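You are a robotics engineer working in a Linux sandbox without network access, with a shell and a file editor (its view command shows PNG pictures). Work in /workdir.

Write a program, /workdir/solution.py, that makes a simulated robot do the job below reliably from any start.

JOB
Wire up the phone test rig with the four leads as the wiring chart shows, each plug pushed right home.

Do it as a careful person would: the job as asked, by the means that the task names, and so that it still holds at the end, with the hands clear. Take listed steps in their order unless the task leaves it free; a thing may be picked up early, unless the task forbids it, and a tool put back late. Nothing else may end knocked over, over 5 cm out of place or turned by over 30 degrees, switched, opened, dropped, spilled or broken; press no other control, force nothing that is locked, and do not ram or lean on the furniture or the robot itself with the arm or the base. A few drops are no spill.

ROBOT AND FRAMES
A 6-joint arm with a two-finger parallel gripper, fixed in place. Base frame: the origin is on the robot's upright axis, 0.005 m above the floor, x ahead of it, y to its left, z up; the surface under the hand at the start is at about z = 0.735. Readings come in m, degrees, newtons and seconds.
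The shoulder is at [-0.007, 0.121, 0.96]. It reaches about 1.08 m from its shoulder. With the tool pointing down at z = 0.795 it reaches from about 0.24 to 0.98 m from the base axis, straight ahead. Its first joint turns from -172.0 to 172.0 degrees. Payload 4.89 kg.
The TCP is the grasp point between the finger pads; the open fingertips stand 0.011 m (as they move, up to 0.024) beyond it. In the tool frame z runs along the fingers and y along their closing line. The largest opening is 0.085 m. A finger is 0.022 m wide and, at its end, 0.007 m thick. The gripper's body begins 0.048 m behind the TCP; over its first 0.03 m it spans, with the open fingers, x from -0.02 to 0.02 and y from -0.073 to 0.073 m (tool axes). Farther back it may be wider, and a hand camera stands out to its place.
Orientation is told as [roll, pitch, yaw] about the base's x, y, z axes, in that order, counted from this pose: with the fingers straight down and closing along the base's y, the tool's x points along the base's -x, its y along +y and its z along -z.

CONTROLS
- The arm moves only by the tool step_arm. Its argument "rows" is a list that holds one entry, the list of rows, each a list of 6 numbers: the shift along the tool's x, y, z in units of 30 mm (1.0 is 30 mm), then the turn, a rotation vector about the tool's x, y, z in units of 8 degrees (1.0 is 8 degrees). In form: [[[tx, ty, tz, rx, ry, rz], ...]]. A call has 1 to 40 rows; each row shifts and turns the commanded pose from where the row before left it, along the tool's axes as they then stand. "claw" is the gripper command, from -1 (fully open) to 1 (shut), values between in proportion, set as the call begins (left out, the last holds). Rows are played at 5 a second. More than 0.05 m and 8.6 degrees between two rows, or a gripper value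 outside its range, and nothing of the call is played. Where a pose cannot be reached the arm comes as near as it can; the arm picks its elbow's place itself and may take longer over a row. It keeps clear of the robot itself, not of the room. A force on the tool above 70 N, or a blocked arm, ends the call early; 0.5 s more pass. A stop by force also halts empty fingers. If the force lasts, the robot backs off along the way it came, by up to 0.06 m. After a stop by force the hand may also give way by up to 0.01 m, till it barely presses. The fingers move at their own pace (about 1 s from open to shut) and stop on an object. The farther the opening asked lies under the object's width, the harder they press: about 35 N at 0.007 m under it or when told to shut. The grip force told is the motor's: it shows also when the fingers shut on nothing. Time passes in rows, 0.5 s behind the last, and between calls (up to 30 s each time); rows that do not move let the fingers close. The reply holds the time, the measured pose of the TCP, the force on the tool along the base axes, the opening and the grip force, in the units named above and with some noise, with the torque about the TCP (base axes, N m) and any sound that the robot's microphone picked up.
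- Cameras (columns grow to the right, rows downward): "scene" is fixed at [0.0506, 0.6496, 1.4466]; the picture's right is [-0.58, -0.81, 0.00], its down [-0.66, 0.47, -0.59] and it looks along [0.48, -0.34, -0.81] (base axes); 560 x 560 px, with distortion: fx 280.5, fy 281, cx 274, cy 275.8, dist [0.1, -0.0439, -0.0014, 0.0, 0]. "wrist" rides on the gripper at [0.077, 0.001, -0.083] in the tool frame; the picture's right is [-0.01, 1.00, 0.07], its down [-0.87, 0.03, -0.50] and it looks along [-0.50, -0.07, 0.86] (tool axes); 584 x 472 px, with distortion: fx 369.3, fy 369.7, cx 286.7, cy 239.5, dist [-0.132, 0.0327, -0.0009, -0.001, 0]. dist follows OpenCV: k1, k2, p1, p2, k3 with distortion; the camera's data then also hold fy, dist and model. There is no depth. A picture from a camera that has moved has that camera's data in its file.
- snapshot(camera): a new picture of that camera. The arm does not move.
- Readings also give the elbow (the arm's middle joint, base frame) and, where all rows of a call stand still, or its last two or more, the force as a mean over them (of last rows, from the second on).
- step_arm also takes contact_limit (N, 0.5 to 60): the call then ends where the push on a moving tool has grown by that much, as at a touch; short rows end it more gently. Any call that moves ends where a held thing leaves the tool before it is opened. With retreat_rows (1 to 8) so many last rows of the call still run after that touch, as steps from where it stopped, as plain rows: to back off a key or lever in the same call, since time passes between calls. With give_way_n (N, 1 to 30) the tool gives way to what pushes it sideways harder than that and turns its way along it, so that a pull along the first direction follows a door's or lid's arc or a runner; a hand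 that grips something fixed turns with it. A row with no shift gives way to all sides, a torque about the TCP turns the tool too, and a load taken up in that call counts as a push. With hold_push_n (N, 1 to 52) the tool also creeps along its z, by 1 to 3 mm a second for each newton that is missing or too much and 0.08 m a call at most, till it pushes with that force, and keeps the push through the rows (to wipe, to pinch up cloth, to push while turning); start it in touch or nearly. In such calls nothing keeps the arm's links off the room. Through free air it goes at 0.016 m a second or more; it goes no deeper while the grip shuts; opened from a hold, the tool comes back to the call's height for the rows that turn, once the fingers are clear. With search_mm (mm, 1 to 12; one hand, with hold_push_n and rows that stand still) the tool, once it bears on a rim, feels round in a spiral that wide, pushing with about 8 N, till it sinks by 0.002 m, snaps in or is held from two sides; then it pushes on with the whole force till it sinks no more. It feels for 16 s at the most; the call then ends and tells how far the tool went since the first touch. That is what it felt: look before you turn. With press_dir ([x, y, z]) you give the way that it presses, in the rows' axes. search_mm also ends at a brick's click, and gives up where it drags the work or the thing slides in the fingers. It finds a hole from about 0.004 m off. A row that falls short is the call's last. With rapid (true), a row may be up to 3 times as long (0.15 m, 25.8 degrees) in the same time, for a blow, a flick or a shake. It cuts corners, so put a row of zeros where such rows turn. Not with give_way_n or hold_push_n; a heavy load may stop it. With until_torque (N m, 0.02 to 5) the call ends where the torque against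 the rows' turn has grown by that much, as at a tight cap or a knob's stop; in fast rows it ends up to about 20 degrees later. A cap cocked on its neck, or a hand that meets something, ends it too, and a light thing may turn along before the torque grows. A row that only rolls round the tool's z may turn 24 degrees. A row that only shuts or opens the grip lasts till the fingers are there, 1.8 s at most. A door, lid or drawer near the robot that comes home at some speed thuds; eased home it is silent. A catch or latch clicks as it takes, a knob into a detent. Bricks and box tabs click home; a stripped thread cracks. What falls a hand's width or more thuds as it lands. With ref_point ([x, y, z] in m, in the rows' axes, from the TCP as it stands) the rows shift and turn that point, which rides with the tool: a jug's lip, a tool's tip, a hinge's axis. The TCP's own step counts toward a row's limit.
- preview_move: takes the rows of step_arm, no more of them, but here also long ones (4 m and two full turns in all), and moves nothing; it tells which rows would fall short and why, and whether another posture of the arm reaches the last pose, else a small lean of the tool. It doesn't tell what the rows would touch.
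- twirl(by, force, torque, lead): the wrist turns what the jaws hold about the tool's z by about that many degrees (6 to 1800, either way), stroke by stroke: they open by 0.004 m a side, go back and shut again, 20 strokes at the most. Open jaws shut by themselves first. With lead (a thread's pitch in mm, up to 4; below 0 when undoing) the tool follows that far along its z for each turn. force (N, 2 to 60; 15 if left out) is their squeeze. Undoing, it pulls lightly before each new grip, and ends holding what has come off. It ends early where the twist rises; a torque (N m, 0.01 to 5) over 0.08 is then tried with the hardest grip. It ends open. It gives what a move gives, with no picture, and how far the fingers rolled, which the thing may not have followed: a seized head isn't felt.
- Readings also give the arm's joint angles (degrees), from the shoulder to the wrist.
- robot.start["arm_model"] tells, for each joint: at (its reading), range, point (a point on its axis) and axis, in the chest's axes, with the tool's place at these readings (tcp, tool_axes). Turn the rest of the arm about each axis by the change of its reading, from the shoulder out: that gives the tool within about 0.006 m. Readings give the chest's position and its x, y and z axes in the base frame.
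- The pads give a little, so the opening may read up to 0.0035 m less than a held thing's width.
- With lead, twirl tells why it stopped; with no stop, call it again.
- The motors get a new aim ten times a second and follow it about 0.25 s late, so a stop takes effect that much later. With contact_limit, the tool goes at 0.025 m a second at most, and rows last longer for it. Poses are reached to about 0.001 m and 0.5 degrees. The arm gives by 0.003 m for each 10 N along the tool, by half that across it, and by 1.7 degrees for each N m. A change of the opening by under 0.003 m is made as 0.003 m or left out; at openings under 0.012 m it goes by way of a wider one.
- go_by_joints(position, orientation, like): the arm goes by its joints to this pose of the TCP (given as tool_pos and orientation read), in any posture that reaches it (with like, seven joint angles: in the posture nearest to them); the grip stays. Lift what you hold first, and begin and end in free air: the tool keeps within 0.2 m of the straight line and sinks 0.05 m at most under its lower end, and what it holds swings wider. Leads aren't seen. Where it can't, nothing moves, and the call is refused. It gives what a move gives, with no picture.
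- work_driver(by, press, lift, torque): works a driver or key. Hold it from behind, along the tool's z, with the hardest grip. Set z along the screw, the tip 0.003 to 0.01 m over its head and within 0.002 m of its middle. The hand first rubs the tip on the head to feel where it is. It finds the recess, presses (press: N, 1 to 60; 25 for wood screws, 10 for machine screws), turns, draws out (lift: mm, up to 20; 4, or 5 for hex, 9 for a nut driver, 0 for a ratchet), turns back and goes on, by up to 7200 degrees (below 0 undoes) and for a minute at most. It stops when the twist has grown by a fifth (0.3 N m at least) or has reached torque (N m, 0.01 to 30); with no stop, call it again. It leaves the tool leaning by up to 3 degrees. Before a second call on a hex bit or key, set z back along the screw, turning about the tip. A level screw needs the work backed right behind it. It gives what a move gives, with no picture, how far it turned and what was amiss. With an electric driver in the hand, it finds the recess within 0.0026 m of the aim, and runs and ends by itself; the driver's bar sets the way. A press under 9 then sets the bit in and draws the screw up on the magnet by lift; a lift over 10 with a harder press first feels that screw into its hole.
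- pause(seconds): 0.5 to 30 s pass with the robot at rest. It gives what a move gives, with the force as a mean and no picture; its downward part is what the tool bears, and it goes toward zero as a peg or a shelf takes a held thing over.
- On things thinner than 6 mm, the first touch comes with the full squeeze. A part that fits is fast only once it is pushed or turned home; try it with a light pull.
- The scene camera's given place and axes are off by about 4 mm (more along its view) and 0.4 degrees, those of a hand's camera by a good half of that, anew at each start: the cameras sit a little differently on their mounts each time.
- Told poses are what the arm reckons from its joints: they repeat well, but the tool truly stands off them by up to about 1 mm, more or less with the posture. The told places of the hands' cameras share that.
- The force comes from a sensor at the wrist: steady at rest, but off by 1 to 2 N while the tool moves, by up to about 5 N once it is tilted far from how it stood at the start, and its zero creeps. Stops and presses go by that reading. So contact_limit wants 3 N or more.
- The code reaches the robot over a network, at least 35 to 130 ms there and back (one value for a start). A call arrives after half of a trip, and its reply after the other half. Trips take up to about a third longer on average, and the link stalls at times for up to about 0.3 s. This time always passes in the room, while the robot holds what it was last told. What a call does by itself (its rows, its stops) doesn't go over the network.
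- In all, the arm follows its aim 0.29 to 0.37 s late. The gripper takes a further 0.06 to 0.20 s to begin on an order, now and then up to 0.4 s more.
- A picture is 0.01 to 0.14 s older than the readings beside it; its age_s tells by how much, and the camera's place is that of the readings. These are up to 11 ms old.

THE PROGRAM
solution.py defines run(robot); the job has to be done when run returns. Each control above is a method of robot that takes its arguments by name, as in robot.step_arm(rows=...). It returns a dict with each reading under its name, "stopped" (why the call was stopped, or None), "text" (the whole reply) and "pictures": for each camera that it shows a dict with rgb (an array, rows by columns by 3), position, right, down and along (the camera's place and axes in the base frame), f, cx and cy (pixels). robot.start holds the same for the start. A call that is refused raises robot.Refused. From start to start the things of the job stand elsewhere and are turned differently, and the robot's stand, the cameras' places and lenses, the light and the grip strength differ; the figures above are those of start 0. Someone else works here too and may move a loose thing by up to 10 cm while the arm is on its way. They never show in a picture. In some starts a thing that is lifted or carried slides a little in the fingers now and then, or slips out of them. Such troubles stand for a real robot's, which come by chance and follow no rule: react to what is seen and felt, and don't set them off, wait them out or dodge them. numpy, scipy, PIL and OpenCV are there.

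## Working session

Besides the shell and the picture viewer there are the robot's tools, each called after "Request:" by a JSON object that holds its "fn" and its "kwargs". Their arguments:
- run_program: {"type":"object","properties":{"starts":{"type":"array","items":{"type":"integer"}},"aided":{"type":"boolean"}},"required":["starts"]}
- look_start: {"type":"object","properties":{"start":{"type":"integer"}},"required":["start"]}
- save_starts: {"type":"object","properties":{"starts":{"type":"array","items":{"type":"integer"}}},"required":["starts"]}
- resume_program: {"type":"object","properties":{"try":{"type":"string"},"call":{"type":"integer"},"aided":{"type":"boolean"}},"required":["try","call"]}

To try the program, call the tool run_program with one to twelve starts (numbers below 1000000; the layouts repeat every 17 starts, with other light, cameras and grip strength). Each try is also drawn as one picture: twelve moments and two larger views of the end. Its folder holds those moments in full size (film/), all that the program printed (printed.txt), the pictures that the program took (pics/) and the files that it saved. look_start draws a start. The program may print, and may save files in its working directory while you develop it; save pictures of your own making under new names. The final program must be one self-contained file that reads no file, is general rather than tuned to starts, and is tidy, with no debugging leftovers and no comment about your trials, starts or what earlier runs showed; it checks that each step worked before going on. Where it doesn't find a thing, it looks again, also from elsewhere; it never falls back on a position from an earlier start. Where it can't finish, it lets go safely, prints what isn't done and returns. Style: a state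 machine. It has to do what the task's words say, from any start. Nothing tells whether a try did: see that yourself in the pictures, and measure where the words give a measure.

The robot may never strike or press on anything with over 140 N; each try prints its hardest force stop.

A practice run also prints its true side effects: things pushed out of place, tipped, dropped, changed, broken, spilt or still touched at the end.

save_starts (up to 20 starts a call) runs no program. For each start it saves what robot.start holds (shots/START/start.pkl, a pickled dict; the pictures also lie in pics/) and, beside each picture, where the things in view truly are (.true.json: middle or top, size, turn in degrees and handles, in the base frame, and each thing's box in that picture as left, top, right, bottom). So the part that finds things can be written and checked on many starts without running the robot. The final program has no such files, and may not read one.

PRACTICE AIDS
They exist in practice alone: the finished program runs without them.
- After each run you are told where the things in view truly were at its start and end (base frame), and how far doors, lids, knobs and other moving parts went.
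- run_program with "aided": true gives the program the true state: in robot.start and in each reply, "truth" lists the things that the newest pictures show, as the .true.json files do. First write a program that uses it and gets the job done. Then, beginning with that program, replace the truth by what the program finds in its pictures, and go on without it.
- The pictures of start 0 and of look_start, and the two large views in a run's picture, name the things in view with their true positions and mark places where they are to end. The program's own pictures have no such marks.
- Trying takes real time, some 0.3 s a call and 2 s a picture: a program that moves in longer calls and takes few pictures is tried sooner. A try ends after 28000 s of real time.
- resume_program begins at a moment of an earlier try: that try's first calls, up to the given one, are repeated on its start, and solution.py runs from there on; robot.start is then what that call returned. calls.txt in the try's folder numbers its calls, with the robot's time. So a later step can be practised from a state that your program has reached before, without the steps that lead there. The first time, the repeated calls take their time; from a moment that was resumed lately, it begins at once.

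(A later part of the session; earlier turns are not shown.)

```bash
cd /workdir && cat src/g_hold.py; sed -n 1,330p src/h_job.py
```

```text
# ---------------------------------------------------------------- a plug in the hand

HELD_SPREAD = np.array([0.002, 0.0005, 0.0012, 0.5, 5.0, 0.5])
SEATED_SPREAD = np.array([0.004, 0.001, 0.0005, 0.5, 1.5, 1.5])
FIRM_PUSH, SEATING_PUSH, HARD_PUSH = 17.0, 28.0, 57.0
PROBES = np.array([(0, 0, 0), (0, 0, 0), (0, 0, -2), (0, 0, 2), (2, 0, 0), (-2, 0, 0), (0, 0, -4), (0, 0, 4)]) / 1000


def seat_frame(place, gap=0.0):
    """The frame of a plug whose body stands this far off the socket at that place."""
    return Frame(place - [0, BODY_HALF + gap, 0], turn(90))


class Hold:
    """A plug between the fingers. `hand` is the hand's pose in the plug's frame."""

    def __init__(self, arm, plug):
        self.arm, self.colour, self.kind = arm, plug.colour, plug.kind
        self.hand = self.squared(Frame(plug.frame.origin, turn(plug.frame.heading, plug.frame.pitch)), arm.tool)
        self.snapped = False

    @staticmethod
    def squared(frame, tool):
        hand = Pose.of(frame.inverse() @ tool)
        return Pose(hand.tip * [1, 0, 1], 0.0, hand.lean)

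    @property
    def is_firm(self):
        return abs(self.arm.gap - self.kind.width) < 0.0015

    @property
    def is_rolled(self):
        """Whether a flat plug is held by its broad sides or across its corners."""
        kind = self.kind
        fits = kind.thickness - 0.001 < self.arm.gap < np.hypot(kind.width, kind.thickness) + 0.0005
        return fits and not kind.round and not self.is_firm

    def frame(self, tool):
        return tool @ self.hand.tool().inverse()

    def pose_at(self, place, depth):
        """The hand's pose with the pin this deep in the socket at that place."""
        return Pose(seat_frame(place, self.kind.pin_length - depth).out(self.hand.tip), 90.0, self.hand.lean)

    def depth(self, place):
        return self.frame(self.arm.tool).out([BODY_HALF + self.kind.pin_length, 0, 0])[1] - place[1]

    def backdrop_pose(self, place):
        """A pose where the plug stands out: a white one against the phone's screen, others against the table."""
        pose = self.pose_at(place + 0.01 * UP, -0.095)
        if self.colour != "white":
            return pose
        plug = self.frame(pose.tool()).origin
        ray = plug - pose.tool().out(self.arm.mount.origin)
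        return pose.shifted(PHONE_SCREEN + 0.045 * ray / ray[2] - plug)

    def look(self, spread=HELD_SPREAD):
        """Sees whether the plug has slid or tilted between the fingers."""
        view = self.arm.look()
        between = ~view.silhouette([view.tool.out(solid) for solid in gripper_solids(self.kind.width - 0.002)])
        expected = self.frame(view.tool)
        if self.kind is JACK:      # the slender jack swivels most easily
            spread = spread * [1, 1, 1, 1, 2.4, 3]
        fits = [fit_plug([view], [between], self.colour, self.kind, expected, spread, np.array([x, 0, x, 0, pitch, 0]),
                         with_pin=self.colour == "white")      # there the metal is as bright as the body
                for x in (0, -1.2, 1.2) for pitch in np.array([0, -10, 10]) / spread[4]]
        ends = np.array([[-0.02, 0, 0], [0.02, 0, 0]])
        merits = [share - 15 * np.linalg.norm(frame.out(ends) - expected.out(ends)) for frame, share in fits]
        frame, agreement = fits[np.argmax(merits)]
        if agreement > 0.45:
            self.hand = self.squared(frame, view.tool)
        return agreement

    def push(self, limit):
        """Pushes the plug on till it bears, giving way to the socket's guidance in place and pitch; then eases off."""
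        def pose(ahead, sag):
            swung = start.shifted(aside + [0, ahead, -pin[1] * np.radians(tilt)])
            return swung._replace(lean=start.lean + tilt + sag)

        arm, boxes, torques = self.arm, Room(self.arm), []
        for rest in (1, 1, 3):
            arm.move(rest=rest)
            torques.append(arm.torque)
        arm.heard("snap")
        start, free_force, free_torque = arm.pose, arm.force, np.mean(torques, axis=0)
        pin = self.frame(start.tool()).out([BODY_HALF + self.kind.pin_length / 2, 0, 0]) - start.tip
        lever = start.tool().origin - start.tip - pin
        aside, tilt, sag = np.zeros(3), 0.0, 0.0
        for ahead in np.arange(0.003, self.kind.pin_length + 0.028, 0.0015):
            moved = arm.move(pose(ahead, sag), step=0.001, rest=2)
            force, there = arm.force - free_force, Pose.of(arm.tool)
            gone = there.tip[1] - start.tip[1]
            self.snapped |= arm.heard("snap")
            slid_through = gone > self.kind.pin_length + 0.008 or boxes.clearance(there, arm.gap) < -0.001
            if not moved or slid_through or -force[1] > (FIRM_PUSH if self.snapped else limit):
                break
            bending = (arm.torque - free_torque + np.cross(lever, force))[0]
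            aside = np.clip(aside + 0.00015 * force * [1, 0, 1], -0.003, 0.003)
            tilt = np.clip(tilt + 5 * (bending - np.clip(bending, -0.12, 0.12)), min(11 - start.lean, 0), 9)
            sag = arm.pose.lean - there.lean
        arm.move(pose(gone + 0.0008, 0), step=0.002, rest=1)
        self.snapped |= arm.heard("snap")

    def is_caught(self):
        """Whether the pin is in a hole: it then resists being moved to either side."""
        middle, forces = self.arm.pose, []
        for side in (-1, 1, 0):
            self.arm.move(middle.shifted([side * 0.002, -0.0008 - 0.0005 * abs(side), 0]), step=0.002, rest=3)
            forces.append(self.arm.force[0])
        return forces[0] - forces[1] > 3.0

    def insert(self, place):
        """Pushes the plug in, trying right around the place if it lands on the rim; False if it never enters."""
        arm = self.arm
        for probe in PROBES:
            before = self.pose_at(place, -0.018).at_height(arm.pose.tip[2])
            drawn_back = before.shifted([arm.pose.tip[0] - place[0], 0, 0])
            arm.travel(drawn_back, before, self.pose_at(place, -0.012), step=0.01)
            for gap in (0.005, 0.003):
                arm.travel(self.pose_at(place + probe, -gap), step=0.004, rest=1)
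            self.push(FIRM_PUSH)
            if self.snapped:
                return True
            if self.is_caught():
                self.push(HARD_PUSH)
                return True
            depth = self.depth(place)
            arm.move(arm.pose.shifted([0, -max(depth, 0) - 0.012, 0]), step=0.004)
            if not self.is_firm:
                break
            if abs(depth) < 0.007:
                self.hand = self.hand.shifted([depth, 0, 0])
            backdrop = self.backdrop_pose(place)
            arm.travel(*(arm.pose.shifted((backdrop.tip - arm.pose.tip) * axes) for axes in (UP, [1, 0, 1])),
                       backdrop, step=0.015)
            self.look(HELD_SPREAD * [0.2, 1, 2, 1, 1, 1])
        return False


# ---------------------------------------------------------------- the job

OVERVIEW = Pose(np.array([0.21, -0.16, 0.29]), 90, 8)
CHART_VIEWS = [Pose(np.array(tip), heading, 36) for tip, heading in (
    ((0.06, -0.08, 0.33), 80), ((0.36, -0.08, 0.33), 100), ((0.21, 0.0, 0.33), 90), ((0.0, 0.0, 0.33), 90))]
SOCKET_VIEWS = [Pose(np.array([u, -0.06, 0.05]), heading, lean) for u, heading, lean in (
    (0.38, 90, 30), (0.34, 115, 25), (0.28, 65, 25), (0.22, 90, 36),
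    (0.22, 90, 12), (0.14, 115, 25), (0.08, 65, 25), (0.035, 90, 30))]
FRONT_VIEW = Pose(np.array([0.21, -0.11, 0.31]), 90, -8)
ROUND_VIEWS = [Pose(np.array([u, v, 0.32]), heading, lean) for u, v, heading, lean in (
    (-0.15, -0.04, 90, -6), (0.0, 0.12, 0, 0), (0.44, 0.11, 180, 0), (0.56, -0.05, 90, -3))]
CARRY_HEIGHT, HANGING_HEIGHT = 0.07, 0.49
EMPTY_GAP = 0.0006         # fingers that hold a cable stay farther apart than this
SEAT_PLAY = 0.001          # a plug that is home seems to stand off by less than this
LATCH_PLAY = 0.0025        # one that stands off by more has left its catch
MOST_TRIES, MOST_PRESSES, MOST_MISHAPS, MOST_STEPS = 20, 4, 30, 600

Plan = namedtuple("Plan", "cost lead plug grasp pinch hanging")


class Lead:
    """One row of the chart, and what is known of that lead."""

    def __init__(self, colour, sockets):
        self.colour = colour
        self.sockets = [SOCKETS[name] for name in sockets]
        self.empty = list(self.sockets)
        self.loose = []
        self.tries = 0
        self.fumbles = 0           # tries at the second plug
        self.shifts = self.restarts = 0

    @property
    def is_begun(self):
        return len(self.empty) == 1

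    def other(self, plug):
        return next((other for other in self.loose if other is not plug), None)

    def partner(self, socket):
        return self.sockets[socket is self.sockets[0]]

    def side(self, socket):
        """1 if the lead's other socket is to the right of this one, else -1."""
        return np.sign(self.partner(socket).u - socket.u)

    def passes(self, socket):
        """Whether this lead has to be carried past a socket on the way to its own."""
        return any((plug.frame.origin[0] - socket.u) * (self.sockets[0].u - socket.u) < 0 for plug in self.loose)

    def socket_for(self, plug):
        """The socket that takes this plug; of two alike, the one that leaves the lead uncrossed."""
        fitting = [socket for socket in self.empty if socket.kind == plug.kind]
        other = self.other(plug)
        return fitting[-1 if other and plug.frame.into(other.frame.origin)[1] > 0 else 0]


def behind_rig(point):
    return bool(point[1] > 0.05 and RIG_BOXES[0][0][0] < point[0] < RIG_BOXES[-1][1][0])


class Job:
    """The state machine: each state is a method that returns the next one."""

    def __init__(self, robot):
        self.arm = Arm(robot)
        self.room = Room(self.arm)
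        self.bare_room = Room(self.arm)      # the same without the plugs that are in
        self.places = {}           # of the sockets, by name
        self.finger_view, self.socket_views = None, []
        self.leads = []
        self.sights = []           # of the table since it was last touched
        self.inspected, self.false_places = [], []
        self.surveys = self.mishaps = 0
        self.presses = Counter()   # how often the plug in each socket was taken again and pressed on
        self.plan = self.hold = self.socket = None
        self.gripping = False

    @property
    def lead(self):
        """The lead that is being worked on."""
        return next(lead for lead in self.leads if self.socket in lead.sockets)

    def run(self):
        state, steps = self.find_rig, 0
        while state and (self.gripping or steps < MOST_STEPS and self.mishaps < MOST_MISHAPS):
            steps += 1
            try:
                state = state()
            except Exception as mishap:      # a stopped or refused move, or a picture that made no sense
                print(f"The step {state.__name__} ended early: {mishap}")
                state = self.after_mishap(state)
        self.report()

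    def after_mishap(self, state):
        """The state after one that ended early: what is held is set down, and the table is looked at anew."""
        self.mishaps += 1
        if not self.leads:
            return state if self.mishaps < 4 else None
        holding = self.gripping and self.arm.gap > EMPTY_GAP
        return self.put_down if holding and state != self.put_down else self.recover

    # ---- learning the place

    def find_rig(self):
        """Finds the rig in the first pictures, or else by looking around, and confirms it from above."""
        arm = self.arm
        arm.world = base = Frame(np.zeros(3), np.eye(3))
        first = arm.pose.at_height(max(arm.pose.tip[2], ROUGH_TABLE_Z + 0.3))
        for bearing in (None, 0, 45, -45):
            if bearing is not None:
                arm.world = base
                arm.travel(first, Pose(0.55 * unit(bearing), bearing, 10).at_height(first.tip[2] + 0.05))
            rig, score = find_rig([arm.look(), arm.scene_view()])
            if score > 0.55:
                arm.world = rig
                arm.travel(arm.pose.at_height(0.3), OVERVIEW, opening=FULL_OPENING)
                view = arm.look()
                rig, score = Likeness(rig_looks(), [view]).refine(base)
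                if score > 0.65:
                    arm.world = arm.world @ rig
                    self.sights = [self.room.sight(arm.place(view))]
                    return self.feel_table
        arm.world = base
        print("The rig wasn't found.")
        return None

    def feel_table(self):
        """Finds the table's height by touching a bare spot of it."""
        arm = self.arm
        spots = np.array([[u, -0.09, 0] for u in (0.2, 0.16, 0.24, 0.12, 0.28, 0.08, 0.32)])
        spot = spots[crowding_at(self.room, self.sights, spots, EDGE_CHANNELS).argmin()]
        arm.travel(Pose(spot + 0.03 * UP, 90), opening=0.024, rest=1)
        self.finger_view = arm.look()
        height = arm.feel_down(0.06)
        if height is None:
            print("The table wasn't felt.")
            return None
        arm.world = arm.world @ Frame(height * UP, np.eye(3))
        arm.travel(arm.pose.at_height(0.06), step=0.015)
        return self.measure_sockets

    def measure_sockets(self):
        """Looks at the sockets from close by, and fits the rig and the camera's mounting to them."""
        arm = self.arm
        for may_lack, shift in enumerate(([0, 0, 0], [0.015, -0.01, 0.01], [-0.015, -0.02, 0], [0, 0.01, 0])):
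            self.socket_views, seen = [], 0
            for pose in SOCKET_VIEWS:
                arm.travel(pose.shifted(shift), opening=FULL_OPENING, rest=1)
                self.socket_views.append(arm.look())
            for _ in range(3):
                fit = fit_sockets([arm.place(view) for view in self.socket_views], arm.place(self.finger_view))
                if fit:
                    rig, mount_error, self.places, seen = fit
                    arm.world, arm.mount_error = arm.world @ rig, arm.mount_error @ mount_error
            if seen >= len(SOCKETS) - may_lack:      # one that doesn't show is placed by its neighbours
                return self.read_chart
        print("The sockets weren't found.")
        return None

    def read_chart(self):
        """Reads the wiring off the chart, from two places or more."""
        views = []
        for pose in CHART_VIEWS:
            self.room.go(pose, step=0.04)
            views.insert(0, self.arm.look())
            chart = len(views) > 1 and find_chart(views)
            wiring = chart and read_wiring(views, chart, self.socket_views)
            if wiring:
                bystanders = find_bystanders(views, [*self.room.solids.values(), chart.solid()])
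                for name, solid in [("chart", chart.solid()), *enumerate(bystanders)]:
                    self.room.put(name, solid)
                    self.bare_room.put(name, solid)
                self.leads, self.sights = [Lead(*row) for row in wiring], []
                return self.survey
        print("The chart couldn't be read.")
        return None

    # ---- choosing a plug

    def waiting(self):
        """The leads to look for next: one that is half plugged in comes before the others."""
        leads = [lead for lead in self.leads if lead.empty and lead.tries < MOST_TRIES]
        return [lead for lead in leads if lead.is_begun and lead.tries < MOST_TRIES // 2] or leads

    def survey(self):
        """Looks round the table till the loose plugs show clearly."""
        leads = self.waiting()
        if self.arm.heard("pop") or not leads:
            return self.check_all
        again = bool(self.sights)
        last_seen = [plug.frame.origin[0] for lead in leads for plug in lead.loose]
        way_round = -1 if last_seen and min(last_seen) > RIG_MIDDLE[0] else 1
        shift = 0.03 * unit(137 * self.surveys) * again
        self.surveys += 1
        self.inspected = []
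        poses = [FRONT_VIEW] + ROUND_VIEWS[::way_round]
        for pose in poses:
            self.room.go(pose.shifted(shift), opening=FULL_OPENING, step=0.04)
            self.sights.append(self.room.sight(self.arm.look()))
            for lead in leads:
                lead.loose = find_plugs(self.sights, lead.colour, [socket.kind for socket in lead.empty],
                                        pose is poses[-1], self.false_places)
            if not again and all(sum(plug.score > 0.7 for plug in lead.loose) == len(lead.empty) for lead in leads):
                break
        return self.choose

    def is_hemmed_in(self, lead, socket):
        """Whether a lead that is begun at this socket would come to lie against one that is plugged in."""
        filled = [end.u for other in self.leads for end in other.sockets if end not in other.empty]
        return not lead.is_begun and any(0 < (u - socket.u) * lead.side(socket) < 0.16 for u in filled)

    def plans_for(self, lead, plug):
        """Ways to take a plug: straight to its socket, or else first to a free spot."""
        room, sights = self.room, self.sights
        cable = [frame.origin for end in lead.loose for frame in trace_cable(sights, end, LEAD_LENGTH / 2)]
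        cable += [end.frame.origin for end in lead.loose]
        others = [other for other in self.leads if other is not lead and other.empty and not lead.is_begun]
        covered = any((clutter_at(sights, np.array(cable), [other.colour]) > 0.6).any() for other in others)
        in_the_way = any(other.passes(socket) for other in others for socket in lead.sockets)
        cost = 6 * covered + 14 * in_the_way + 10 * max(0.65 - plug.score, 0) + lead.tries
        grasp = plug_grasp(room, sights, plug)
        if grasp:
            other, socket = lead.other(plug), lead.socket_for(plug)
            trails = other and (other.frame.origin[0] - socket.u) * lead.side(socket) > 0
            drags_well = trails and plug_grasp(room, sights, other) and not any(map(behind_rig, cable))
            hanging = not (lead.is_begun or drags_well)
            distance = abs(plug.frame.origin[0] - RIG_MIDDLE[0]) + plug.frame.origin[1]
            tipping = plug.is_rolled * (5 if lead.is_begun else 16)
            effort = grasp.cost + 2 * hanging + 5 * distance + tipping + 3 * self.is_hemmed_in(lead, socket)
            yield Plan(cost + effort, lead, plug, grasp, None, hanging)
        pinch = (not grasp or grasp.cost > 5) and plan_pinch(room, sights, plug)
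        if pinch:
            yield Plan(cost + 9 + pinch.grasp.cost, lead, plug, None, pinch, False)

    def choose(self):
        """Picks the easiest plug; a half plugged lead whose other end gives too much trouble is begun anew."""
        leads = self.waiting()
        plans = [min((plan for plug in lead.loose for plan in self.plans_for(lead, plug)),
                     key=lambda plan: plan.cost, default=None) for lead in leads]
        # a lead that has to be laid down from the air goes early, while the table is still free
        self.plan = plan = min(filter(None, plans), key=lambda plan: plan.cost - 5 * plan.hanging, default=None)
        if plan and not any(plug is plan.plug for plug in self.inspected):
            return self.inspect
        for lead in [plan.lead] if plan else leads:
            trouble = (plan.cost - lead.tries if plan else 12) + 4 * lead.fumbles
            lead.tries += 1 if plan else 2
            lead.fumbles += 1
            if lead.is_begun and trouble > 15:
                self.socket = lead.partner(lead.empty[0])
                return self.unplug
        if plan is None:
            self.sights = self.sights[-1:]
            return self.survey
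        self.socket = plan.lead.socket_for(plan.plug)
        return self.take_plug if plan.grasp else self.shift_plug

    def inspect(self):
        """Looks at the chosen plug from close by; it may have been moved, or be no plug at all."""
        lead, plug = self.plan.lead, self.plan.plug
        sights = []
        for swing, tilt, distance in ((35, 25, 0.18), (0, 0, 0.19)):
            pose = self.room.viewpoint(plug.frame, plug.frame.heading + swing, tilt, distance)
            if pose is not None:
                self.room.go(pose, opening=CARRY_OPENING)
                sights.append(self.room.sight(self.arm.look()))
        seen = sights and look_again(sights, plug)
        if not seen:
            lead.tries += 1
            self.false_places.append(plug.frame.origin)
            self.sights = sights
            return self.survey
        self.sights += sights
        lead.loose = [seen if other is plug else other for other in lead.loose]
        self.inspected.append(seen)
        return self.choose

    # ---- handling

    def close_on(self, grasp):
        """Lowers the fingers to just above the table and shuts them; False if they land on something or get nothing."""
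        arm = self.arm
        self.room.tried.append(grasp.pose)
        arm.travel(grasp.pose.shifted(0.013 * UP), step=0.008, rest=1, opening=grasp.opening)
        height = arm.feel_down(0.02)
        if height is not None and height < 2 * CABLE_RADIUS:
            arm.move(grasp.pose.at_height(Pose.of(arm.tool).tip[2] + 0.0008))
            arm.grip(0)
            self.gripping = arm.gap > EMPTY_GAP
        return self.gripping

    def let_go(self, opening):
        """Opens the fingers and lifts them clear."""
        self.gripping, self.sights = False, []
        self.arm.grip(opening)
        self.arm.travel(self.arm.pose.shifted(0.04 * UP), step=0.012)
        self.arm.travel(self.arm.pose.at_height(max(0.16, self.arm.pose.tip[2])))

    def take_plug(self):
        """Takes the chosen plug off the table, after a last look from right above it."""
        arm, plug, grasp = self.arm, self.plan.plug, self.plan.grasp
        self.room.go(grasp.pose.shifted(0.03 * UP), opening=grasp.opening, step=0.02)
        sight = self.room.sight(arm.look())
        there = refit([self.sights[-1], sight], plug)
        shift = (there.frame.origin - plug.frame.origin) * [1, 1, 0]
        unmoved = refit([sight], there).score > 0.5 * plug.score and np.linalg.norm(shift) < 0.005
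        if unmoved and self.close_on(grasp._replace(pose=grasp.pose.shifted(shift))):
            self.hold = Hold(arm, there)
            if self.hold.is_firm:
                return self.carry_hanging if self.plan.hanging else self.carry
            if self.hold.is_rolled:
                return self.tip_over
        self.let_go(grasp.opening)
        return self.survey

    def carry_hanging(self):
        """Lifts the whole lead over the boxes and lays it down in front of its sockets."""
        arm, lead, side = self.arm, self.lead, self.lead.side(self.socket)
        straight = lead.restarts % 2      # if a U didn't lie well, the lead is drawn out instead
        gap = side * (0.3 if straight else 0.12)
        shifts = np.arange(-0.07, 0.071, 0.01)
        costs = self.crowding(np.array([[self.socket.u + gap + shift, -0.1, 0.003] for shift in shifts]))
        shift = shifts[np.argmin(costs + 4 * np.abs(shifts))]
        end = self.hold.pose_at(np.array([self.socket.u + shift, 0, SOCKET_HEIGHT]), -0.045)
        for sweep in range(90 if straight else 130, 0, -15):
            curve = (laying_line if straight else laying_curve)(end, side, sweep)
            lifted, over = (pose.at_height(HANGING_HEIGHT)._replace(lean=pose.lean + 20)
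                            for pose in (arm.pose, curve[0]))
            if all(abs(arm.posture(arm.within_reach(pose))[1]) < 160 for pose in [over, *curve]):
                break
```

```bash
cd /workdir && sed -n 330,605p src/h_job.py
```

```text
                break
        arm.travel(arm.pose.at_height(0.2), lifted, step=0.025, contact_limit=SNAG_FORCE)
        arm.travel(over, step=0.025)
        arm.travel(curve[0].shifted(0.04 * UP), step=0.02, rest=12)
        arm.travel(*curve)
        return self.carry

    def crowding(self, spots):
        """How near the other leads, the fixed things and the table's edges come to each of the spots."""
        others = [lead.colour for lead in self.leads if lead is not self.lead]
        return crowding_at(self.room, self.sights, spots, others)

    def far_end(self):
        """Where the lead's other plug is, or None if that isn't known."""
        if self.lead.is_begun:
            return np.array([self.lead.partner(self.socket).u, -0.036, 0])
        other = self.plan and self.lead.other(self.plan.plug)
        return other.frame.origin * [1, 1, 0] if other else None

    def swung_places(self):
        """Places (u, v, heading, cost) that the chosen plug gets to by a swing about its cable's bend, or a pull.

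        A plug that is pushed against its cable springs back; one that is swung across the other end turns over.
        """
        lead, plug, far_end = self.lead, self.plan.plug, self.far_end()
        cable = [plug_axis(plug, BODY_HALF + SLEEVE_LENGTH), *trace_cable(self.sights, plug, 0.13)]
        bend = cable[-1].out([TRACE_STEP * len(cable) - 0.14, 0, 0]) * [1, 1, 0]
        leg = plug.frame.origin * [1, 1, 0] - bend
        spread = 180 if far_end is None else wrap(heading_of(far_end - bend) - heading_of(leg))
        places = []
        for swing in range(-120, 121, 8):
            for pull in (0, 0.02, 0.04, 0.07, 0.1):
                spot = bend + turn(swing) @ leg + pull * unit(heading_of(leg) + swing)
                way = np.linalg.norm(spot - bend - leg)
                cost = 6 * abs(way - min(0.04 + 0.03 * lead.shifts, 0.13)) + 3 * pull
                cost += 1.5 * ramp(abs(spread) - swing * np.sign(spread), 35, 0) + max(spot[1], 0)
                if way > 0.03 and (not lead.is_begun or np.linalg.norm(spot - far_end) < 0.29):
                    places.append((*spot[:2], plug.frame.heading + swing, cost))
        return places

    def stretched_places(self, most=0.3):
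        """Places in front of the rig where the held plug draws its lead out, which takes the twist from it."""
        here, far_end = self.arm.pose.tip * [1, 1, 0], self.far_end()
        tail = here if far_end is None else far_end
        ways = np.array([(u, v, 0) for u in np.arange(-0.2, 0.61, 0.01) for v in (-0.09, -0.12, -0.15, -0.17)]) - tail
        return [(*(tail + way)[:2], heading_of(way), 5 * abs(length - most) + 3 * (way[0] * (here - tail)[0] < 0))
                for way, length in zip(ways, np.linalg.norm(ways, axis=1))
                if most - 0.15 < length < (most if self.lead.is_begun else 1.0)]

    def front_places(self):
        """Places in front of the rig for the held plug; a half plugged lead lies best in a wide U."""
        lead, here = self.lead, self.arm.pose.tip[0]
        if not lead.is_begun:
            return [(u, v, 90, 2 + 2 * abs(u - here) - 3 * v)
                    for u in np.arange(-0.13, 0.54, 0.01) for v in (-0.09, -0.12)]
        return [(self.far_end()[0] + gap, v, 90 - 330 * gap, 0.3 + 6 * abs(abs(gap) - 0.15) - 3 * v)
                for gap in -lead.side(self.socket) * np.arange(0.045, 0.22, 0.01) for v in (-0.09, -0.12)]

    def landing(self, hands, places):
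        """The pose that lays the held plug at the best of the places, with one of these poses of the hand on it."""
        places = np.array(places)
        spots = np.c_[places[:, :2], np.full(len(places), 0.003)]
        choices = sorted(((cost + abs(swing) / 75 + rank, spot, heading + swing, hand)
                          for cost, spot, heading in zip(places[:, 3] + self.crowding(spots), spots, places[:, 2])
                          for swing in range(-75, 76, 25) for rank, hand in enumerate(hands)), key=lambda c: c[0])
        for _, spot, heading, hand in choices:
            pose = hand._replace(tip=spot + turn(heading) @ hand.tip, heading=heading + hand.heading).at_height(0.006)
            takings = [Pose(spot, heading + swing, PLUG_LEANS[0]) for swing in (-25, 0, 25)]
            if all(self.arm.reaches(p) and self.room.clearance(p, CARRY_OPENING) > 0.008 + 0.0003 * abs(p.roll)
                   for p in [pose, pose.at_height(CARRY_HEIGHT), *takings]):
                return pose
        return Pose(np.array([self.socket.u, -0.12, 0.006]), 90)

    def way_round_rig(self, goal):
        """The poses that take the hand to a goal, round the nearer end of the boxes if they stand in between."""
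        u, v, _ = self.arm.pose.tip
        wide = RIG_MIDDLE[0] + np.sign(u - RIG_MIDDLE[0]) * max(abs(u - RIG_MIDDLE[0]), 0.31)
        corners = [(wide, max(v, 0.16))] * behind_rig((u, v)) + [(wide, -0.11)]
        beside = v > -0.06 and abs(u - RIG_MIDDLE[0]) > 0.25 > abs(goal.tip[0] - RIG_MIDDLE[0])
        needed = goal.tip[1] < 0 and (beside or behind_rig((u, v)))
        return [self.arm.pose._replace(tip=np.array([*corner, 0])) for corner in corners if needed] + [goal]

    def carry(self):
        """Takes the plug low round the rig's corner to its socket, and sees how it sits in the fingers."""
        arm, hold, place = self.arm, self.hold, self.places[self.socket.name]
        arm.travel(arm.pose.at_height(max(arm.pose.tip[2], 0.03)), step=0.01)
        self.room.drag(*self.way_round_rig(hold.pose_at(place, -0.095)), hold.backdrop_pose(place), height=CARRY_HEIGHT)
        hold.look()
        return self.insert if self.can_insert() and "pop" not in arm.sounds else self.put_down

    def can_insert(self):
        hold = self.hold
        most_of_the_way = hold.pose_at(self.places[self.socket.name], hold.kind.pin_length - 0.002)
        return hold.is_firm and 5 < hold.hand.lean < 36 and self.bare_room.clearance(most_of_the_way, self.arm.gap) > 0

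    def put_down(self):
        """Lays what is held on a free spot, to take it anew."""
        end = self.landing([Pose(np.zeros(3), 0, PLUG_LEANS[0])], self.front_places())
        self.room.drag(*self.way_round_rig(end.at_height(0.03)), height=0.055)
        self.arm.feel_down(0.04)
        self.arm.move(self.arm.pose.shifted(0.002 * UP))
        self.let_go(0.026)
        return self.survey

    def tip_over(self):
        """Lays a plug that stood on edge over the way it leant, after pulling the kinks out of its lead."""
        arm, room = self.arm, self.room
        leant = np.sin(np.radians(2 * self.plan.plug.frame.roll))
        way = -np.sign(leant) if abs(leant) > 0.3 else (-1) ** self.lead.tries
        end = self.landing([Pose(np.zeros(3), 0, PLUG_LEANS[0], way * roll) for roll in (50, -50)],
                           self.stretched_places())
        if self.lead.is_begun:
            heading = heading_of(end.tip - self.far_end())
            pull = [Pose(self.far_end() + length * unit(heading) + 0.055 * UP, heading, PLUG_LEANS[0])
                    for length in np.arange(0.24, LEAD_LENGTH, 0.01)]
            pull = [pose for pose in pull if arm.reaches(pose) and room.clearance(pose, CARRY_OPENING) > 0.008]
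            if pull:
                room.drag(*self.way_round_rig(pull[0]), height=0.055)
                arm.move(*pull, step=0.003, contact_limit=4)
                length = min(np.linalg.norm(arm.pose.at_height(0).tip - self.far_end()) - 0.025,
                             np.linalg.norm(end.tip - self.far_end()))
                arm.travel(arm.pose.shifted(-0.025 * unit(heading)), step=0.008)
                end = self.landing([Pose(np.zeros(3), 0, PLUG_LEANS[0], end.roll)], self.stretched_places(length))
        room.drag(*self.way_round_rig(end.at_height(0.035)), height=0.055)
        arm.feel_down(0.04)
        arm.move(arm.pose.shifted(0.006 * UP), step=0.004)
        arm.grip(arm.gap + 0.008)
        # the lower finger is drawn out sideways, or it would set the plug up again
        arm.move(arm.pose.shifted(0.018 * np.sign(end.roll) * unit(end.heading - 90)), step=0.004, contact_limit=6)
        self.gripping, self.sights = False, []
        room.go(arm.pose.at_height(0.16))
        return self.survey

    def insert(self):
        self.presses[self.socket] = 0
        if not self.hold.insert(self.places[self.socket.name]):
            return self.put_down
        self.leave_socket()
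        return self.accept if self.hold.snapped else self.check_seat

    def leave_socket(self):
        self.gripping = False
        self.arm.grip(self.socket.kind.width + 0.006)
        self.arm.move(self.arm.pose.shifted([0, -0.006, 0.016]), step=0.005)
        self.arm.travel(self.arm.pose.shifted([0, -0.03, 0.03]), step=0.015)
        self.let_go(CARRY_OPENING)

    def accept(self):
        """Notes that the socket is filled."""
        lead, place, half = self.lead, self.places[self.socket.name], self.socket.kind.width / 2
        lead.empty = [socket for socket in lead.empty if socket is not self.socket]
        lead.fumbles = lead.shifts = 0
        self.room.put(self.socket.name, place + box_corners((-half, -0.04, -0.006), (half, 0, 0.006)))
        self.room.raised.add(lead.colour)
        return self.survey

    def note_empty(self):
        self.lead.empty = [socket for socket in self.lead.sockets if socket is self.socket or socket in self.lead.empty]
        self.room.remove(self.socket.name)

    def seat_gap(self):
        """How far the plug in the socket stands off it, as seen from above; None if none is there."""
        socket, boxes = self.socket, self.bare_room
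        home = seat_frame(self.places[socket.name])
        for pose in filter(None, (boxes.viewpoint(home, 90, tilt, 0.19) for tilt in (8, 20))):
            self.room.go(pose, opening=CARRY_OPENING)
            view = self.arm.look()
            shown = view.clear & ~view.silhouette(boxes.solids.values() if socket.face_brightness < 0.3 else [])
            fits = [fit_plug([view], [shown], self.lead.colour, socket.kind, home, SEATED_SPREAD,
                             np.array([x, -askew / 3, 0, 0, 0, askew]))
                    for x, askew in ((0, 0), (-1, 0), (-2, 0), (0, -4), (0, 4))]
            frame, agreement = max(fits, key=lambda fit: fit[1])
            if agreement > 0.45:
                shoulders = frame.out([[BODY_HALF, side * socket.kind.width / 2, 0] for side in (-1, 1)])
                return BODY_HALF - home.into(shoulders)[:, 0].min()
        return None

    def sits_home(self, gap):
        """Whether the plug counts as home; a small gap that pressing doesn't close is put down to the camera."""
        presses, snapped = self.presses[self.socket], self.socket not in self.lead.empty
        if gap is None:
            return False
        return gap < min(SEAT_PLAY * (1 + presses), LATCH_PLAY) if snapped else gap < SEAT_PLAY and presses > 1

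    def take_in_socket(self, gap, setback=GRIP_SETBACK):
        """Shuts the fingers on the plug that stands this far off its socket; False if they get nothing."""
        arm, kind = self.arm, self.socket.kind
        plug = Plug(self.lead.colour, kind, seat_frame(self.places[self.socket.name], gap), 1.0)
        pose = Pose(plug.frame.out([-setback, 0, -0.003]), 90, 17)
        self.room.go(pose.shifted([0, -0.006, 0.03]), opening=kind.width + 0.005, step=0.02)
        arm.travel(pose, step=0.004, rest=1)
        arm.grip(0)
        self.hold = Hold(arm, plug)
        return arm.gap > CABLE_RADIUS

    def check_seat(self):
        """Looks whether the plug is home; if it hasn't snapped in or stands off, takes it again and presses it on."""
        gap, lead, presses = self.seat_gap(), self.lead, self.presses[self.socket]
        if self.sits_home(gap):
            return self.accept
        if gap is None or gap > LATCH_PLAY:
            self.note_empty()
            lead.tries += 1
        if gap is None or lead.tries > MOST_TRIES and self.socket in lead.empty:
            self.sights = []
            return self.survey
        if presses >= MOST_PRESSES:
            return self.unplug
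        self.presses[self.socket] += 1
        behind = BODY_HALF + FINGER_HALF_WIDTH + 0.001      # from here the fingers can't slide along the plug
        if self.take_in_socket(gap, behind if presses == 2 else GRIP_SETBACK):
            self.hold.push(HARD_PUSH if self.socket in lead.empty else SEATING_PUSH)
        self.leave_socket()
        return self.accept if self.hold.snapped else self.check_seat

    def unplug(self):
        """Pulls a plug out again; a lead that is then free is let hang straight and laid down anew."""
        gap = self.seat_gap()
        self.note_empty()
        self.plan, self.lead.tries = None, self.lead.tries + 1
        if gap is None:
            self.sights = []
            return self.survey
        pulled = self.take_in_socket(gap) and self.arm.move(self.arm.pose.shifted([0, -0.035, 0]), step=0.001)
        self.arm.heard("pop")
        self.gripping = pulled and self.hold.is_firm
        if not self.gripping:
            self.leave_socket()
            return self.check_seat
        self.lead.restarts += 1
        return self.put_down if self.lead.is_begun else self.carry_hanging

    def shift_plug(self):
        """Pinches a plug that can't be taken properly where it lies, or its cable, and lays it on a free spot."""
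        arm, lead, (grasp, behind, turned) = self.arm, self.lead, self.plan.pinch
        self.room.go(grasp.pose.shifted(0.03 * UP), opening=grasp.opening, step=0.02)
        self.hold = None
        if self.close_on(grasp):
            lead.shifts += 1
            places = self.swung_places() + self.front_places()
            end = self.landing([Pose(np.array([-behind, 0, 0]), turned, grasp.pose.lean / 2)], places)
            lift = 0.3 * behind * unit(end.heading - turned) + max(0.024, 0.5 * behind) * UP
            self.room.drag(*self.way_round_rig(end.shifted(lift)), height=0.03)
            arm.travel(end, step=0.008)
        self.let_go(grasp.opening)
        return self.survey

    def recover(self):
        self.let_go(CARRY_OPENING)
        return self.survey

    # ---- the end

    def check_all(self):
        """Looks at every plug once more: work on the others may have pulled one out."""
        for lead in self.leads:
            for self.socket in lead.sockets:
                if self.socket not in lead.empty and not self.sits_home(self.seat_gap()):
                    return self.check_seat
        return self.survey if self.waiting() else self.clear_hand

    def clear_hand(self):
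        self.room.go(OVERVIEW, opening=CARRY_OPENING)
        return None

    def report(self):
        """Tells what is left undone."""
        if not self.leads:
            print("Not done: no lead is plugged in.")
        for lead in self.leads:
            for socket in lead.empty:
                print(f"Not done: the {lead.colour} lead isn't home in {socket.name}.")


def run(robot):
    Job(robot).run()
```

Request:
{"fn": "run_program", "kwargs": {"starts": [511,512,513,515,516,517,519,520,521,522,523,525], "aided": false}}

```text
start 511: the program ran to its end; ended at 898 s after 461 calls; force stops 0; side effects: none; picture: runs/030_start511/film.png
truly, at the start (base frame, m): black lead middle [0.334, 0.7, 0.734]; orange lead middle [0.268, 0.464, 0.734]; orange wide plug middle [0.274, 0.59, 0.737], turned -13.0 degrees; orange slim plug middle [0.378, 0.495, 0.736], turned -51.0 degrees; white lead middle [0.883, 0.148, 0.734]; white wide plug middle [0.868, 0.253, 0.737], turned -3.0 degrees; white slim plug middle [0.91, 0.249, 0.736], turned -3.0 degrees; green lead middle [0.737, 0.135, 0.734]; green jack plug middle [0.822, 0.204, 0.736], turned -57.0 degrees; green jack plug middle [0.825, 0.186, 0.736], turned -47.0 degrees
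truly, at the end (base frame, m): black lead middle [0.359, 0.439, 0.753]; black barrel plug middle [0.403, 0.534, 0.771], turned -41.0 degrees; black barrel plug middle [0.455, 0.489, 0.771], turned -41.0 degrees; orange lead middle [0.467, 0.346, 0.753]; orange wide plug middle [0.513, 0.439, 0.771], turned -41.0 degrees; orange slim plug middle [0.551, 0.404, 0.771], turned -41.0 degrees; white lead middle [0.555, 0.272, 0.752]; white wide plug middle [0.586, 0.376, 0.771], turned -41.0 degrees; white slim plug middle [0.646, 0.323, 0.771], turned -41.0 degrees; green lead middle [0.624, 0.211, 0.754]; green jack plug middle [0.669, 0.308, 0.771], turned -41.0 degrees; green jack plug middle [0.721, 0.263, 0.772], turned -41.0 degrees

start 512: the program ran to its end; ended at 1251 s after 595 calls; force stops 0; side effects: none; picture: runs/030_start512/film.png
truly, at the start (base frame, m): black lead middle [0.523, 0.552, 0.74]; black barrel plug middle [0.584, 0.626, 0.743], turned -65.0 degrees; black barrel plug middle [0.611, 0.616, 0.743], turned -56.0 degrees; orange lead middle [0.681, 0.505, 0.742]; orange wide plug middle [0.735, 0.511, 0.743], turned -28.0 degrees; orange slim plug middle [0.753, 0.462, 0.742], turned -52.0 degrees; white lead middle [0.983, -0.089, 0.739]; white wide plug middle [0.969, 0.005, 0.743], turned -16.0 degrees; white slim plug middle [1.029, 0.018, 0.742], turned -14.0 degrees; green lead middle [0.941, -0.014, 0.741]; green jack plug middle [0.993, 0.067, 0.742], turned -32.0 degrees
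truly, at the end (base frame, m): black lead middle [0.52, 0.319, 0.758]; black barrel plug middle [0.572, 0.415, 0.777], turned -52.0 degrees; black barrel plug middle [0.614, 0.361, 0.777], turned -52.0 degrees; orange lead middle [0.587, 0.264, 0.761]; orange wide plug middle [0.661, 0.301, 0.777], turned -52.0 degrees; orange slim plug middle [0.692, 0.259, 0.777], turned -51.0 degrees; white lead middle [0.687, 0.115, 0.761]; white wide plug middle [0.72, 0.225, 0.777], turned -52.0 degrees; white slim plug middle [0.769, 0.16, 0.777], turned -52.0 degrees; green lead middle [0.729, 0.056, 0.758]; green jack plug middle [0.831, 0.087, 0.777], turned -52.0 degrees; green jack plug middle [0.789, 0.141, 0.778], turned -52.0 degrees

start 513: the program ran to its end; ended at 1086 s after 519 calls; force stops 0; side effects: none; picture: runs/030_start513/film.png
truly, at the start (base frame, m): black lead middle [0.155, 0.669, 0.744]; orange lead middle [0.253, 0.687, 0.744]; white lead middle [0.779, 0.222, 0.744]; white slim plug middle [0.879, 0.261, 0.746], turned -22.0 degrees; green lead middle [0.683, 0.161, 0.744]; green jack plug middle [0.666, 0.266, 0.746], turned 14.0 degrees; green jack plug middle [0.682, 0.263, 0.746], turned 24.0 degrees
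truly, at the end (base frame, m): black lead middle [0.313, 0.501, 0.764]; black barrel plug middle [0.353, 0.602, 0.781], turned -42.0 degrees; black barrel plug middle [0.404, 0.555, 0.781], turned -42.0 degrees; orange lead middle [0.415, 0.411, 0.762]; orange wide plug middle [0.461, 0.504, 0.781], turned -42.0 degrees; orange slim plug middle [0.498, 0.469, 0.781], turned -42.0 degrees; white lead middle [0.49, 0.345, 0.762]; white wide plug middle [0.532, 0.44, 0.781], turned -42.0 degrees; white slim plug middle [0.592, 0.385, 0.781], turned -42.0 degrees; green lead middle [0.563, 0.279, 0.764]; green jack plug middle [0.614, 0.37, 0.781], turned -42.0 degrees; green jack plug middle [0.665, 0.324, 0.782], turned -42.0 degrees

start 515: the program ran to its end; ended at 1188 s after 638 calls; force stops 0; side effects: none; picture: runs/030_start515/film.png
truly, at the start (base frame, m): black lead middle [0.417, 0.576, 0.737]; black barrel plug middle [0.447, 0.682, 0.74], turned -32.0 degrees; black barrel plug middle [0.501, 0.643, 0.74], turned -36.0 degrees; orange lead middle [0.554, 0.569, 0.738]; orange wide plug middle [0.6, 0.595, 0.739], turned -11.0 degrees; orange slim plug middle [0.641, 0.586, 0.738], turned -11.0 degrees; white lead middle [0.758, -0.082, 0.737]; white wide plug middle [0.785, 0.018, 0.739], turned -42.0 degrees; white slim plug middle [0.834, -0.005, 0.738], turned -26.0 degrees; green lead middle [0.838, 0.183, 0.79]; green jack plug middle [0.888, 0.235, 0.739], turned -84.0 degrees; green jack plug middle [0.904, 0.15, 0.739], turned -68.0 degrees
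truly, at the end (base frame, m): black lead middle [0.425, 0.356, 0.755]; black barrel plug middle [0.478, 0.448, 0.774], turned -49.0 degrees; black barrel plug middle [0.524, 0.396, 0.774], turned -49.0 degrees; orange lead middle [0.511, 0.324, 0.756]; orange wide plug middle [0.574, 0.338, 0.774], turned -49.0 degrees; orange slim plug middle [0.607, 0.298, 0.774], turned -49.0 degrees; white lead middle [0.591, 0.166, 0.756]; white wide plug middle [0.637, 0.266, 0.774], turned -49.0 degrees; white slim plug middle [0.689, 0.204, 0.774], turned -49.0 degrees; green lead middle [0.651, 0.11, 0.765]; green jack plug middle [0.709, 0.187, 0.774], turned -47.0 degrees; green jack plug middle [0.755, 0.134, 0.774], turned -49.0 degrees

start 516: the program ran to its end; ended at 971 s after 473 calls; force stops 0; side effects: none; picture: runs/030_start516/film.png
truly, at the start (base frame, m): black lead middle [0.227, 0.547, 0.735]; black barrel plug middle [0.271, 0.647, 0.738], turned -34.0 degrees; black barrel plug middle [0.315, 0.606, 0.738], turned -38.0 degrees; orange lead middle [0.329, 0.518, 0.735]; orange wide plug middle [0.372, 0.615, 0.738], turned -39.0 degrees; orange slim plug middle [0.405, 0.588, 0.737], turned -44.0 degrees; white lead middle [0.781, 0.145, 0.736]; white wide plug middle [0.849, 0.228, 0.738], turned -53.0 degrees; white slim plug middle [0.871, 0.192, 0.737], turned -47.0 degrees; green lead middle [0.856, 0.174, 0.735]
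truly, at the end (base frame, m): black lead middle [0.405, 0.413, 0.755]; black barrel plug middle [0.452, 0.509, 0.772], turned -45.0 degrees; black barrel plug middle [0.501, 0.46, 0.772], turned -45.0 degrees; orange lead middle [0.508, 0.312, 0.754]; orange wide plug middle [0.555, 0.406, 0.772], turned -45.0 degrees; orange slim plug middle [0.591, 0.369, 0.772], turned -46.0 degrees; white lead middle [0.583, 0.239, 0.752]; white wide plug middle [0.623, 0.339, 0.773], turned -45.0 degrees; white slim plug middle [0.68, 0.281, 0.772], turned -45.0 degrees; green lead middle [0.652, 0.168, 0.755]; green jack plug middle [0.702, 0.264, 0.772], turned -45.0 degrees; green jack plug middle [0.75, 0.216, 0.773], turned -45.0 degrees

start 517: the program ran to its end; ended at 863 s after 425 calls; force stops 0; side effects: none; picture: runs/030_start517/film.png
truly, at the start (base frame, m): black lead middle [0.456, 0.71, 0.752]; black barrel plug middle [0.516, 0.8, 0.755], turned -57.0 degrees; black barrel plug middle [0.572, 0.719, 0.755], turned -76.0 degrees; orange lead middle [0.32, 0.566, 0.751]; orange wide plug middle [0.378, 0.654, 0.754], turned -69.0 degrees; orange slim plug middle [0.439, 0.57, 0.753], turned -78.0 degrees; white lead middle [0.885, 0.111, 0.751]; white wide plug middle [0.958, 0.185, 0.754], turned -81.0 degrees; white slim plug middle [0.984, 0.139, 0.753], turned -48.0 degrees; green lead middle [0.889, 0.15, 0.755]; green jack plug middle [0.877, 0.258, 0.754], turned 0.0 degrees; green jack plug middle [0.948, 0.246, 0.754], turned -17.0 degrees
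truly, at the end (base frame, m): black lead middle [0.414, 0.395, 0.769]; black barrel plug middle [0.465, 0.489, 0.789], turned -48.0 degrees; black barrel plug middle [0.512, 0.438, 0.789], turned -48.0 degrees; orange lead middle [0.509, 0.292, 0.77]; orange wide plug middle [0.563, 0.381, 0.789], turned -48.0 degrees; orange slim plug middle [0.597, 0.342, 0.788], turned -48.0 degrees; white lead middle [0.593, 0.202, 0.77]; white wide plug middle [0.627, 0.31, 0.789], turned -48.0 degrees; white slim plug middle [0.681, 0.25, 0.789], turned -48.0 degrees; green lead middle [0.641, 0.149, 0.771]; green jack plug middle [0.702, 0.232, 0.789], turned -47.0 degrees; green jack plug middle [0.748, 0.181, 0.789], turned -48.0 degrees

start 519: the program ran to its end; ended at 1159 s after 580 calls; force stops 0; side effects: none; picture: runs/030_start519/film.png
truly, at the start (base frame, m): black lead middle [0.435, 0.595, 0.752]; black barrel plug middle [0.459, 0.688, 0.755], turned -24.0 degrees; black barrel plug middle [0.512, 0.678, 0.755], turned -35.0 degrees; orange lead middle [0.436, 0.477, 0.751]; orange wide plug middle [0.467, 0.571, 0.754], turned -38.0 degrees; orange slim plug middle [0.519, 0.552, 0.753], turned -37.0 degrees; white lead middle [0.821, -0.126, 0.751]; white wide plug middle [0.804, -0.019, 0.754], turned -6.0 degrees; white slim plug middle [0.875, -0.033, 0.753], turned -19.0 degrees; green lead middle [0.608, 0.08, 0.751]; green jack plug middle [0.674, 0.163, 0.754], turned -53.0 degrees; green jack plug middle [0.709, 0.127, 0.754], turned -55.0 degrees
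truly, at the end (base frame, m): black lead middle [0.422, 0.347, 0.771]; black barrel plug middle [0.479, 0.433, 0.789], turned -49.0 degrees; black barrel plug middle [0.525, 0.381, 0.789], turned -49.0 degrees; orange lead middle [0.523, 0.231, 0.77]; orange wide plug middle [0.574, 0.324, 0.789], turned -49.0 degrees; orange slim plug middle [0.607, 0.283, 0.789], turned -49.0 degrees; white lead middle [0.579, 0.17, 0.777]; white wide plug middle [0.637, 0.251, 0.789], turned -49.0 degrees; white slim plug middle [0.689, 0.189, 0.788], turned -49.0 degrees; green lead middle [0.643, 0.101, 0.771]; green jack plug middle [0.709, 0.171, 0.789], turned -49.0 degrees; green jack plug middle [0.755, 0.119, 0.789], turned -49.0 degrees

start 520: the program ran to its end; ended at 874 s after 453 calls; force stops 0; side effects: none; picture: runs/030_start520/film.png
truly, at the start (base frame, m): black lead middle [0.327, 0.645, 0.746]; black barrel plug middle [0.321, 0.755, 0.748], turned -14.0 degrees; black barrel plug middle [0.392, 0.732, 0.748], turned -4.0 degrees; orange lead middle [0.256, 0.591, 0.744]; orange wide plug middle [0.356, 0.665, 0.747], turned -51.0 degrees; orange slim plug middle [0.345, 0.549, 0.746], turned -88.0 degrees; white lead middle [0.813, 0.082, 0.744]; white wide plug middle [0.843, 0.201, 0.747], turned -39.0 degrees; white slim plug middle [0.89, 0.124, 0.746], turned -7.0 degrees; green lead middle [0.552, 0.091, 0.744]; green jack plug middle [0.559, 0.213, 0.747], turned -19.0 degrees; green jack plug middle [0.667, 0.129, 0.747], turned -56.0 degrees; wiring chart middle [0.763, 0.483, 0.87], turned -21.0 degrees
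truly, at the end (base frame, m): black lead middle [0.302, 0.343, 0.766]; black barrel plug middle [0.336, 0.441, 0.782], turned 139.0 degrees; black barrel plug middle [0.388, 0.396, 0.782], turned 138.0 degrees; orange lead middle [0.394, 0.26, 0.761]; orange wide plug middle [0.446, 0.346, 0.782], turned -41.0 degrees; orange slim plug middle [0.484, 0.311, 0.782], turned -40.0 degrees; white lead middle [0.484, 0.18, 0.764]; white wide plug middle [0.518, 0.283, 0.782], turned -41.0 degrees; white slim plug middle [0.579, 0.229, 0.782], turned -41.0 degrees; green lead middle [0.559, 0.114, 0.764]; green jack plug middle [0.601, 0.214, 0.782], turned -41.0 degrees; green jack plug middle [0.653, 0.169, 0.782], turned -41.0 degrees

start 521: the program ran to its end; ended at 1092 s after 566 calls; force stops 0; side effects: none; picture: runs/030_start521/film.png
truly, at the start (base frame, m): black lead middle [0.483, 0.525, 0.743]; orange lead middle [0.415, 0.248, 0.742]; orange wide plug middle [0.467, 0.342, 0.745], turned -42.0 degrees; orange slim plug middle [0.525, 0.273, 0.744], turned -69.0 degrees; white lead middle [0.865, -0.011, 0.745]; white wide plug middle [0.928, 0.025, 0.747], turned -52.0 degrees; white slim plug middle [0.968, -0.012, 0.744], turned -134.0 degrees; green lead middle [0.802, -0.081, 0.743]; green jack plug middle [0.822, 0.026, 0.745], turned -26.0 degrees; green jack plug middle [0.884, -0.004, 0.745], turned -36.0 degrees
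truly, at the end (base frame, m): black lead middle [0.462, 0.291, 0.762]; black barrel plug middle [0.518, 0.383, 0.78], turned -52.0 degrees; black barrel plug middle [0.561, 0.329, 0.78], turned -52.0 degrees; orange lead middle [0.547, 0.185, 0.762]; orange wide plug middle [0.609, 0.269, 0.78], turned -52.0 degrees; orange slim plug middle [0.64, 0.227, 0.78], turned -52.0 degrees; white lead middle [0.622, 0.11, 0.761]; white wide plug middle [0.668, 0.194, 0.78], turned -51.0 degrees; white slim plug middle [0.718, 0.13, 0.779], turned -52.0 degrees; green lead middle [0.687, 0.018, 0.765]; green jack plug middle [0.737, 0.111, 0.78], turned 127.0 degrees; green jack plug middle [0.78, 0.057, 0.78], turned 128.0 degrees

start 522: the program ran to its end; ended at 1029 s after 512 calls; force stops 0; side effects: none; picture: runs/030_start522/film.png
truly, at the start (base frame, m): black lead middle [0.267, 0.624, 0.75]; black barrel plug middle [0.293, 0.735, 0.753], turned -51.0 degrees; black barrel plug middle [0.392, 0.638, 0.753], turned -73.0 degrees; orange lead middle [0.157, 0.536, 0.749]; orange wide plug middle [0.214, 0.56, 0.752], turned -107.0 degrees; orange slim plug middle [0.277, 0.565, 0.751], turned -66.0 degrees; white lead middle [0.797, 0.091, 0.749]; white wide plug middle [0.842, 0.182, 0.752], turned -40.0 degrees; white slim plug middle [0.861, 0.172, 0.751], turned -31.0 degrees; green lead middle [0.739, 0.204, 0.749]; green jack plug middle [0.812, 0.293, 0.752], turned -49.0 degrees; green jack plug middle [0.852, 0.209, 0.752], turned -74.0 degrees
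truly, at the end (base frame, m): black lead middle [0.275, 0.382, 0.768]; black barrel plug middle [0.312, 0.482, 0.787], turned -42.0 degrees; black barrel plug middle [0.364, 0.437, 0.787], turned -42.0 degrees; orange lead middle [0.373, 0.294, 0.768]; orange wide plug middle [0.421, 0.386, 0.787], turned -41.0 degrees; orange slim plug middle [0.459, 0.351, 0.786], turned -41.0 degrees; white lead middle [0.47, 0.211, 0.772]; white wide plug middle [0.493, 0.323, 0.787], turned -41.0 degrees; white slim plug middle [0.553, 0.268, 0.787], turned -41.0 degrees; green lead middle [0.527, 0.16, 0.768]; green jack plug middle [0.576, 0.253, 0.787], turned -41.0 degrees; green jack plug middle [0.627, 0.207, 0.787], turned -41.0 degrees

start 523: the program ran to its end; ended at 837 s after 429 calls; force stops 0; side effects: none; picture: runs/030_start523/film.png
truly, at the start (base frame, m): black lead middle [0.409, 0.64, 0.736]; black barrel plug middle [0.457, 0.719, 0.739], turned -21.0 degrees; black barrel plug middle [0.496, 0.704, 0.739], turned -21.0 degrees; orange lead middle [0.269, 0.498, 0.735]; orange wide plug middle [0.291, 0.612, 0.738], turned -19.0 degrees; orange slim plug middle [0.36, 0.552, 0.737], turned -35.0 degrees; white lead middle [0.866, 0.135, 0.735]; white slim plug middle [0.961, 0.218, 0.737], turned -41.0 degrees; green lead middle [0.855, 0.326, 0.736]; green jack plug middle [0.88, 0.426, 0.738], turned 8.0 degrees; green jack plug middle [0.853, 0.429, 0.738], turned -2.0 degrees
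truly, at the end (base frame, m): black lead middle [0.338, 0.475, 0.754]; black barrel plug middle [0.401, 0.543, 0.773], turned -46.0 degrees; black barrel plug middle [0.449, 0.494, 0.773], turned -46.0 degrees; orange lead middle [0.448, 0.35, 0.754]; orange wide plug middle [0.502, 0.439, 0.772], turned -46.0 degrees; orange slim plug middle [0.537, 0.401, 0.773], turned -46.0 degrees; white lead middle [0.53, 0.267, 0.754]; white wide plug middle [0.569, 0.37, 0.772], turned -46.0 degrees; white slim plug middle [0.624, 0.311, 0.773], turned -47.0 degrees; green lead middle [0.594, 0.212, 0.754]; green jack plug middle [0.694, 0.245, 0.773], turned -46.0 degrees; green jack plug middle [0.646, 0.295, 0.773], turned -46.0 degrees

start 525: the program ran to its end; ended at 931 s after 454 calls; force stops 0; side effects: none; picture: runs/030_start525/film.png
truly, at the start (base frame, m): black lead middle [0.229, 0.628, 0.741]; black barrel plug middle [0.255, 0.731, 0.744], turned -10.0 degrees; black barrel plug middle [0.302, 0.705, 0.744], turned -34.0 degrees; orange lead middle [0.466, 0.607, 0.752]; orange wide plug middle [0.399, 0.686, 0.743], turned 2.0 degrees; orange slim plug middle [0.441, 0.683, 0.742], turned -2.0 degrees; white lead middle [0.874, 0.087, 0.737]; white wide plug middle [0.798, 0.16, 0.743], turned 25.0 degrees; white slim plug middle [0.888, 0.205, 0.742], turned 4.0 degrees; green lead middle [0.757, 0.244, 0.74]; green jack plug middle [0.837, 0.321, 0.743], turned -70.0 degrees; green jack plug middle [0.833, 0.302, 0.743], turned -59.0 degrees
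truly, at the end (base frame, m): black lead middle [0.31, 0.406, 0.759]; black barrel plug middle [0.349, 0.504, 0.778], turned -39.0 degrees; black barrel plug middle [0.403, 0.46, 0.778], turned -39.0 degrees; orange lead middle [0.454, 0.306, 0.765]; orange wide plug middle [0.462, 0.412, 0.778], turned -39.0 degrees; orange slim plug middle [0.501, 0.378, 0.778], turned -39.0 degrees; white lead middle [0.504, 0.248, 0.76]; white wide plug middle [0.536, 0.351, 0.778], turned -39.0 degrees; white slim plug middle [0.598, 0.299, 0.778], turned -40.0 degrees; green lead middle [0.597, 0.176, 0.758]; green jack plug middle [0.622, 0.285, 0.778], turned -39.0 degrees; green jack plug middle [0.675, 0.242, 0.778], turned -39.0 degrees
```

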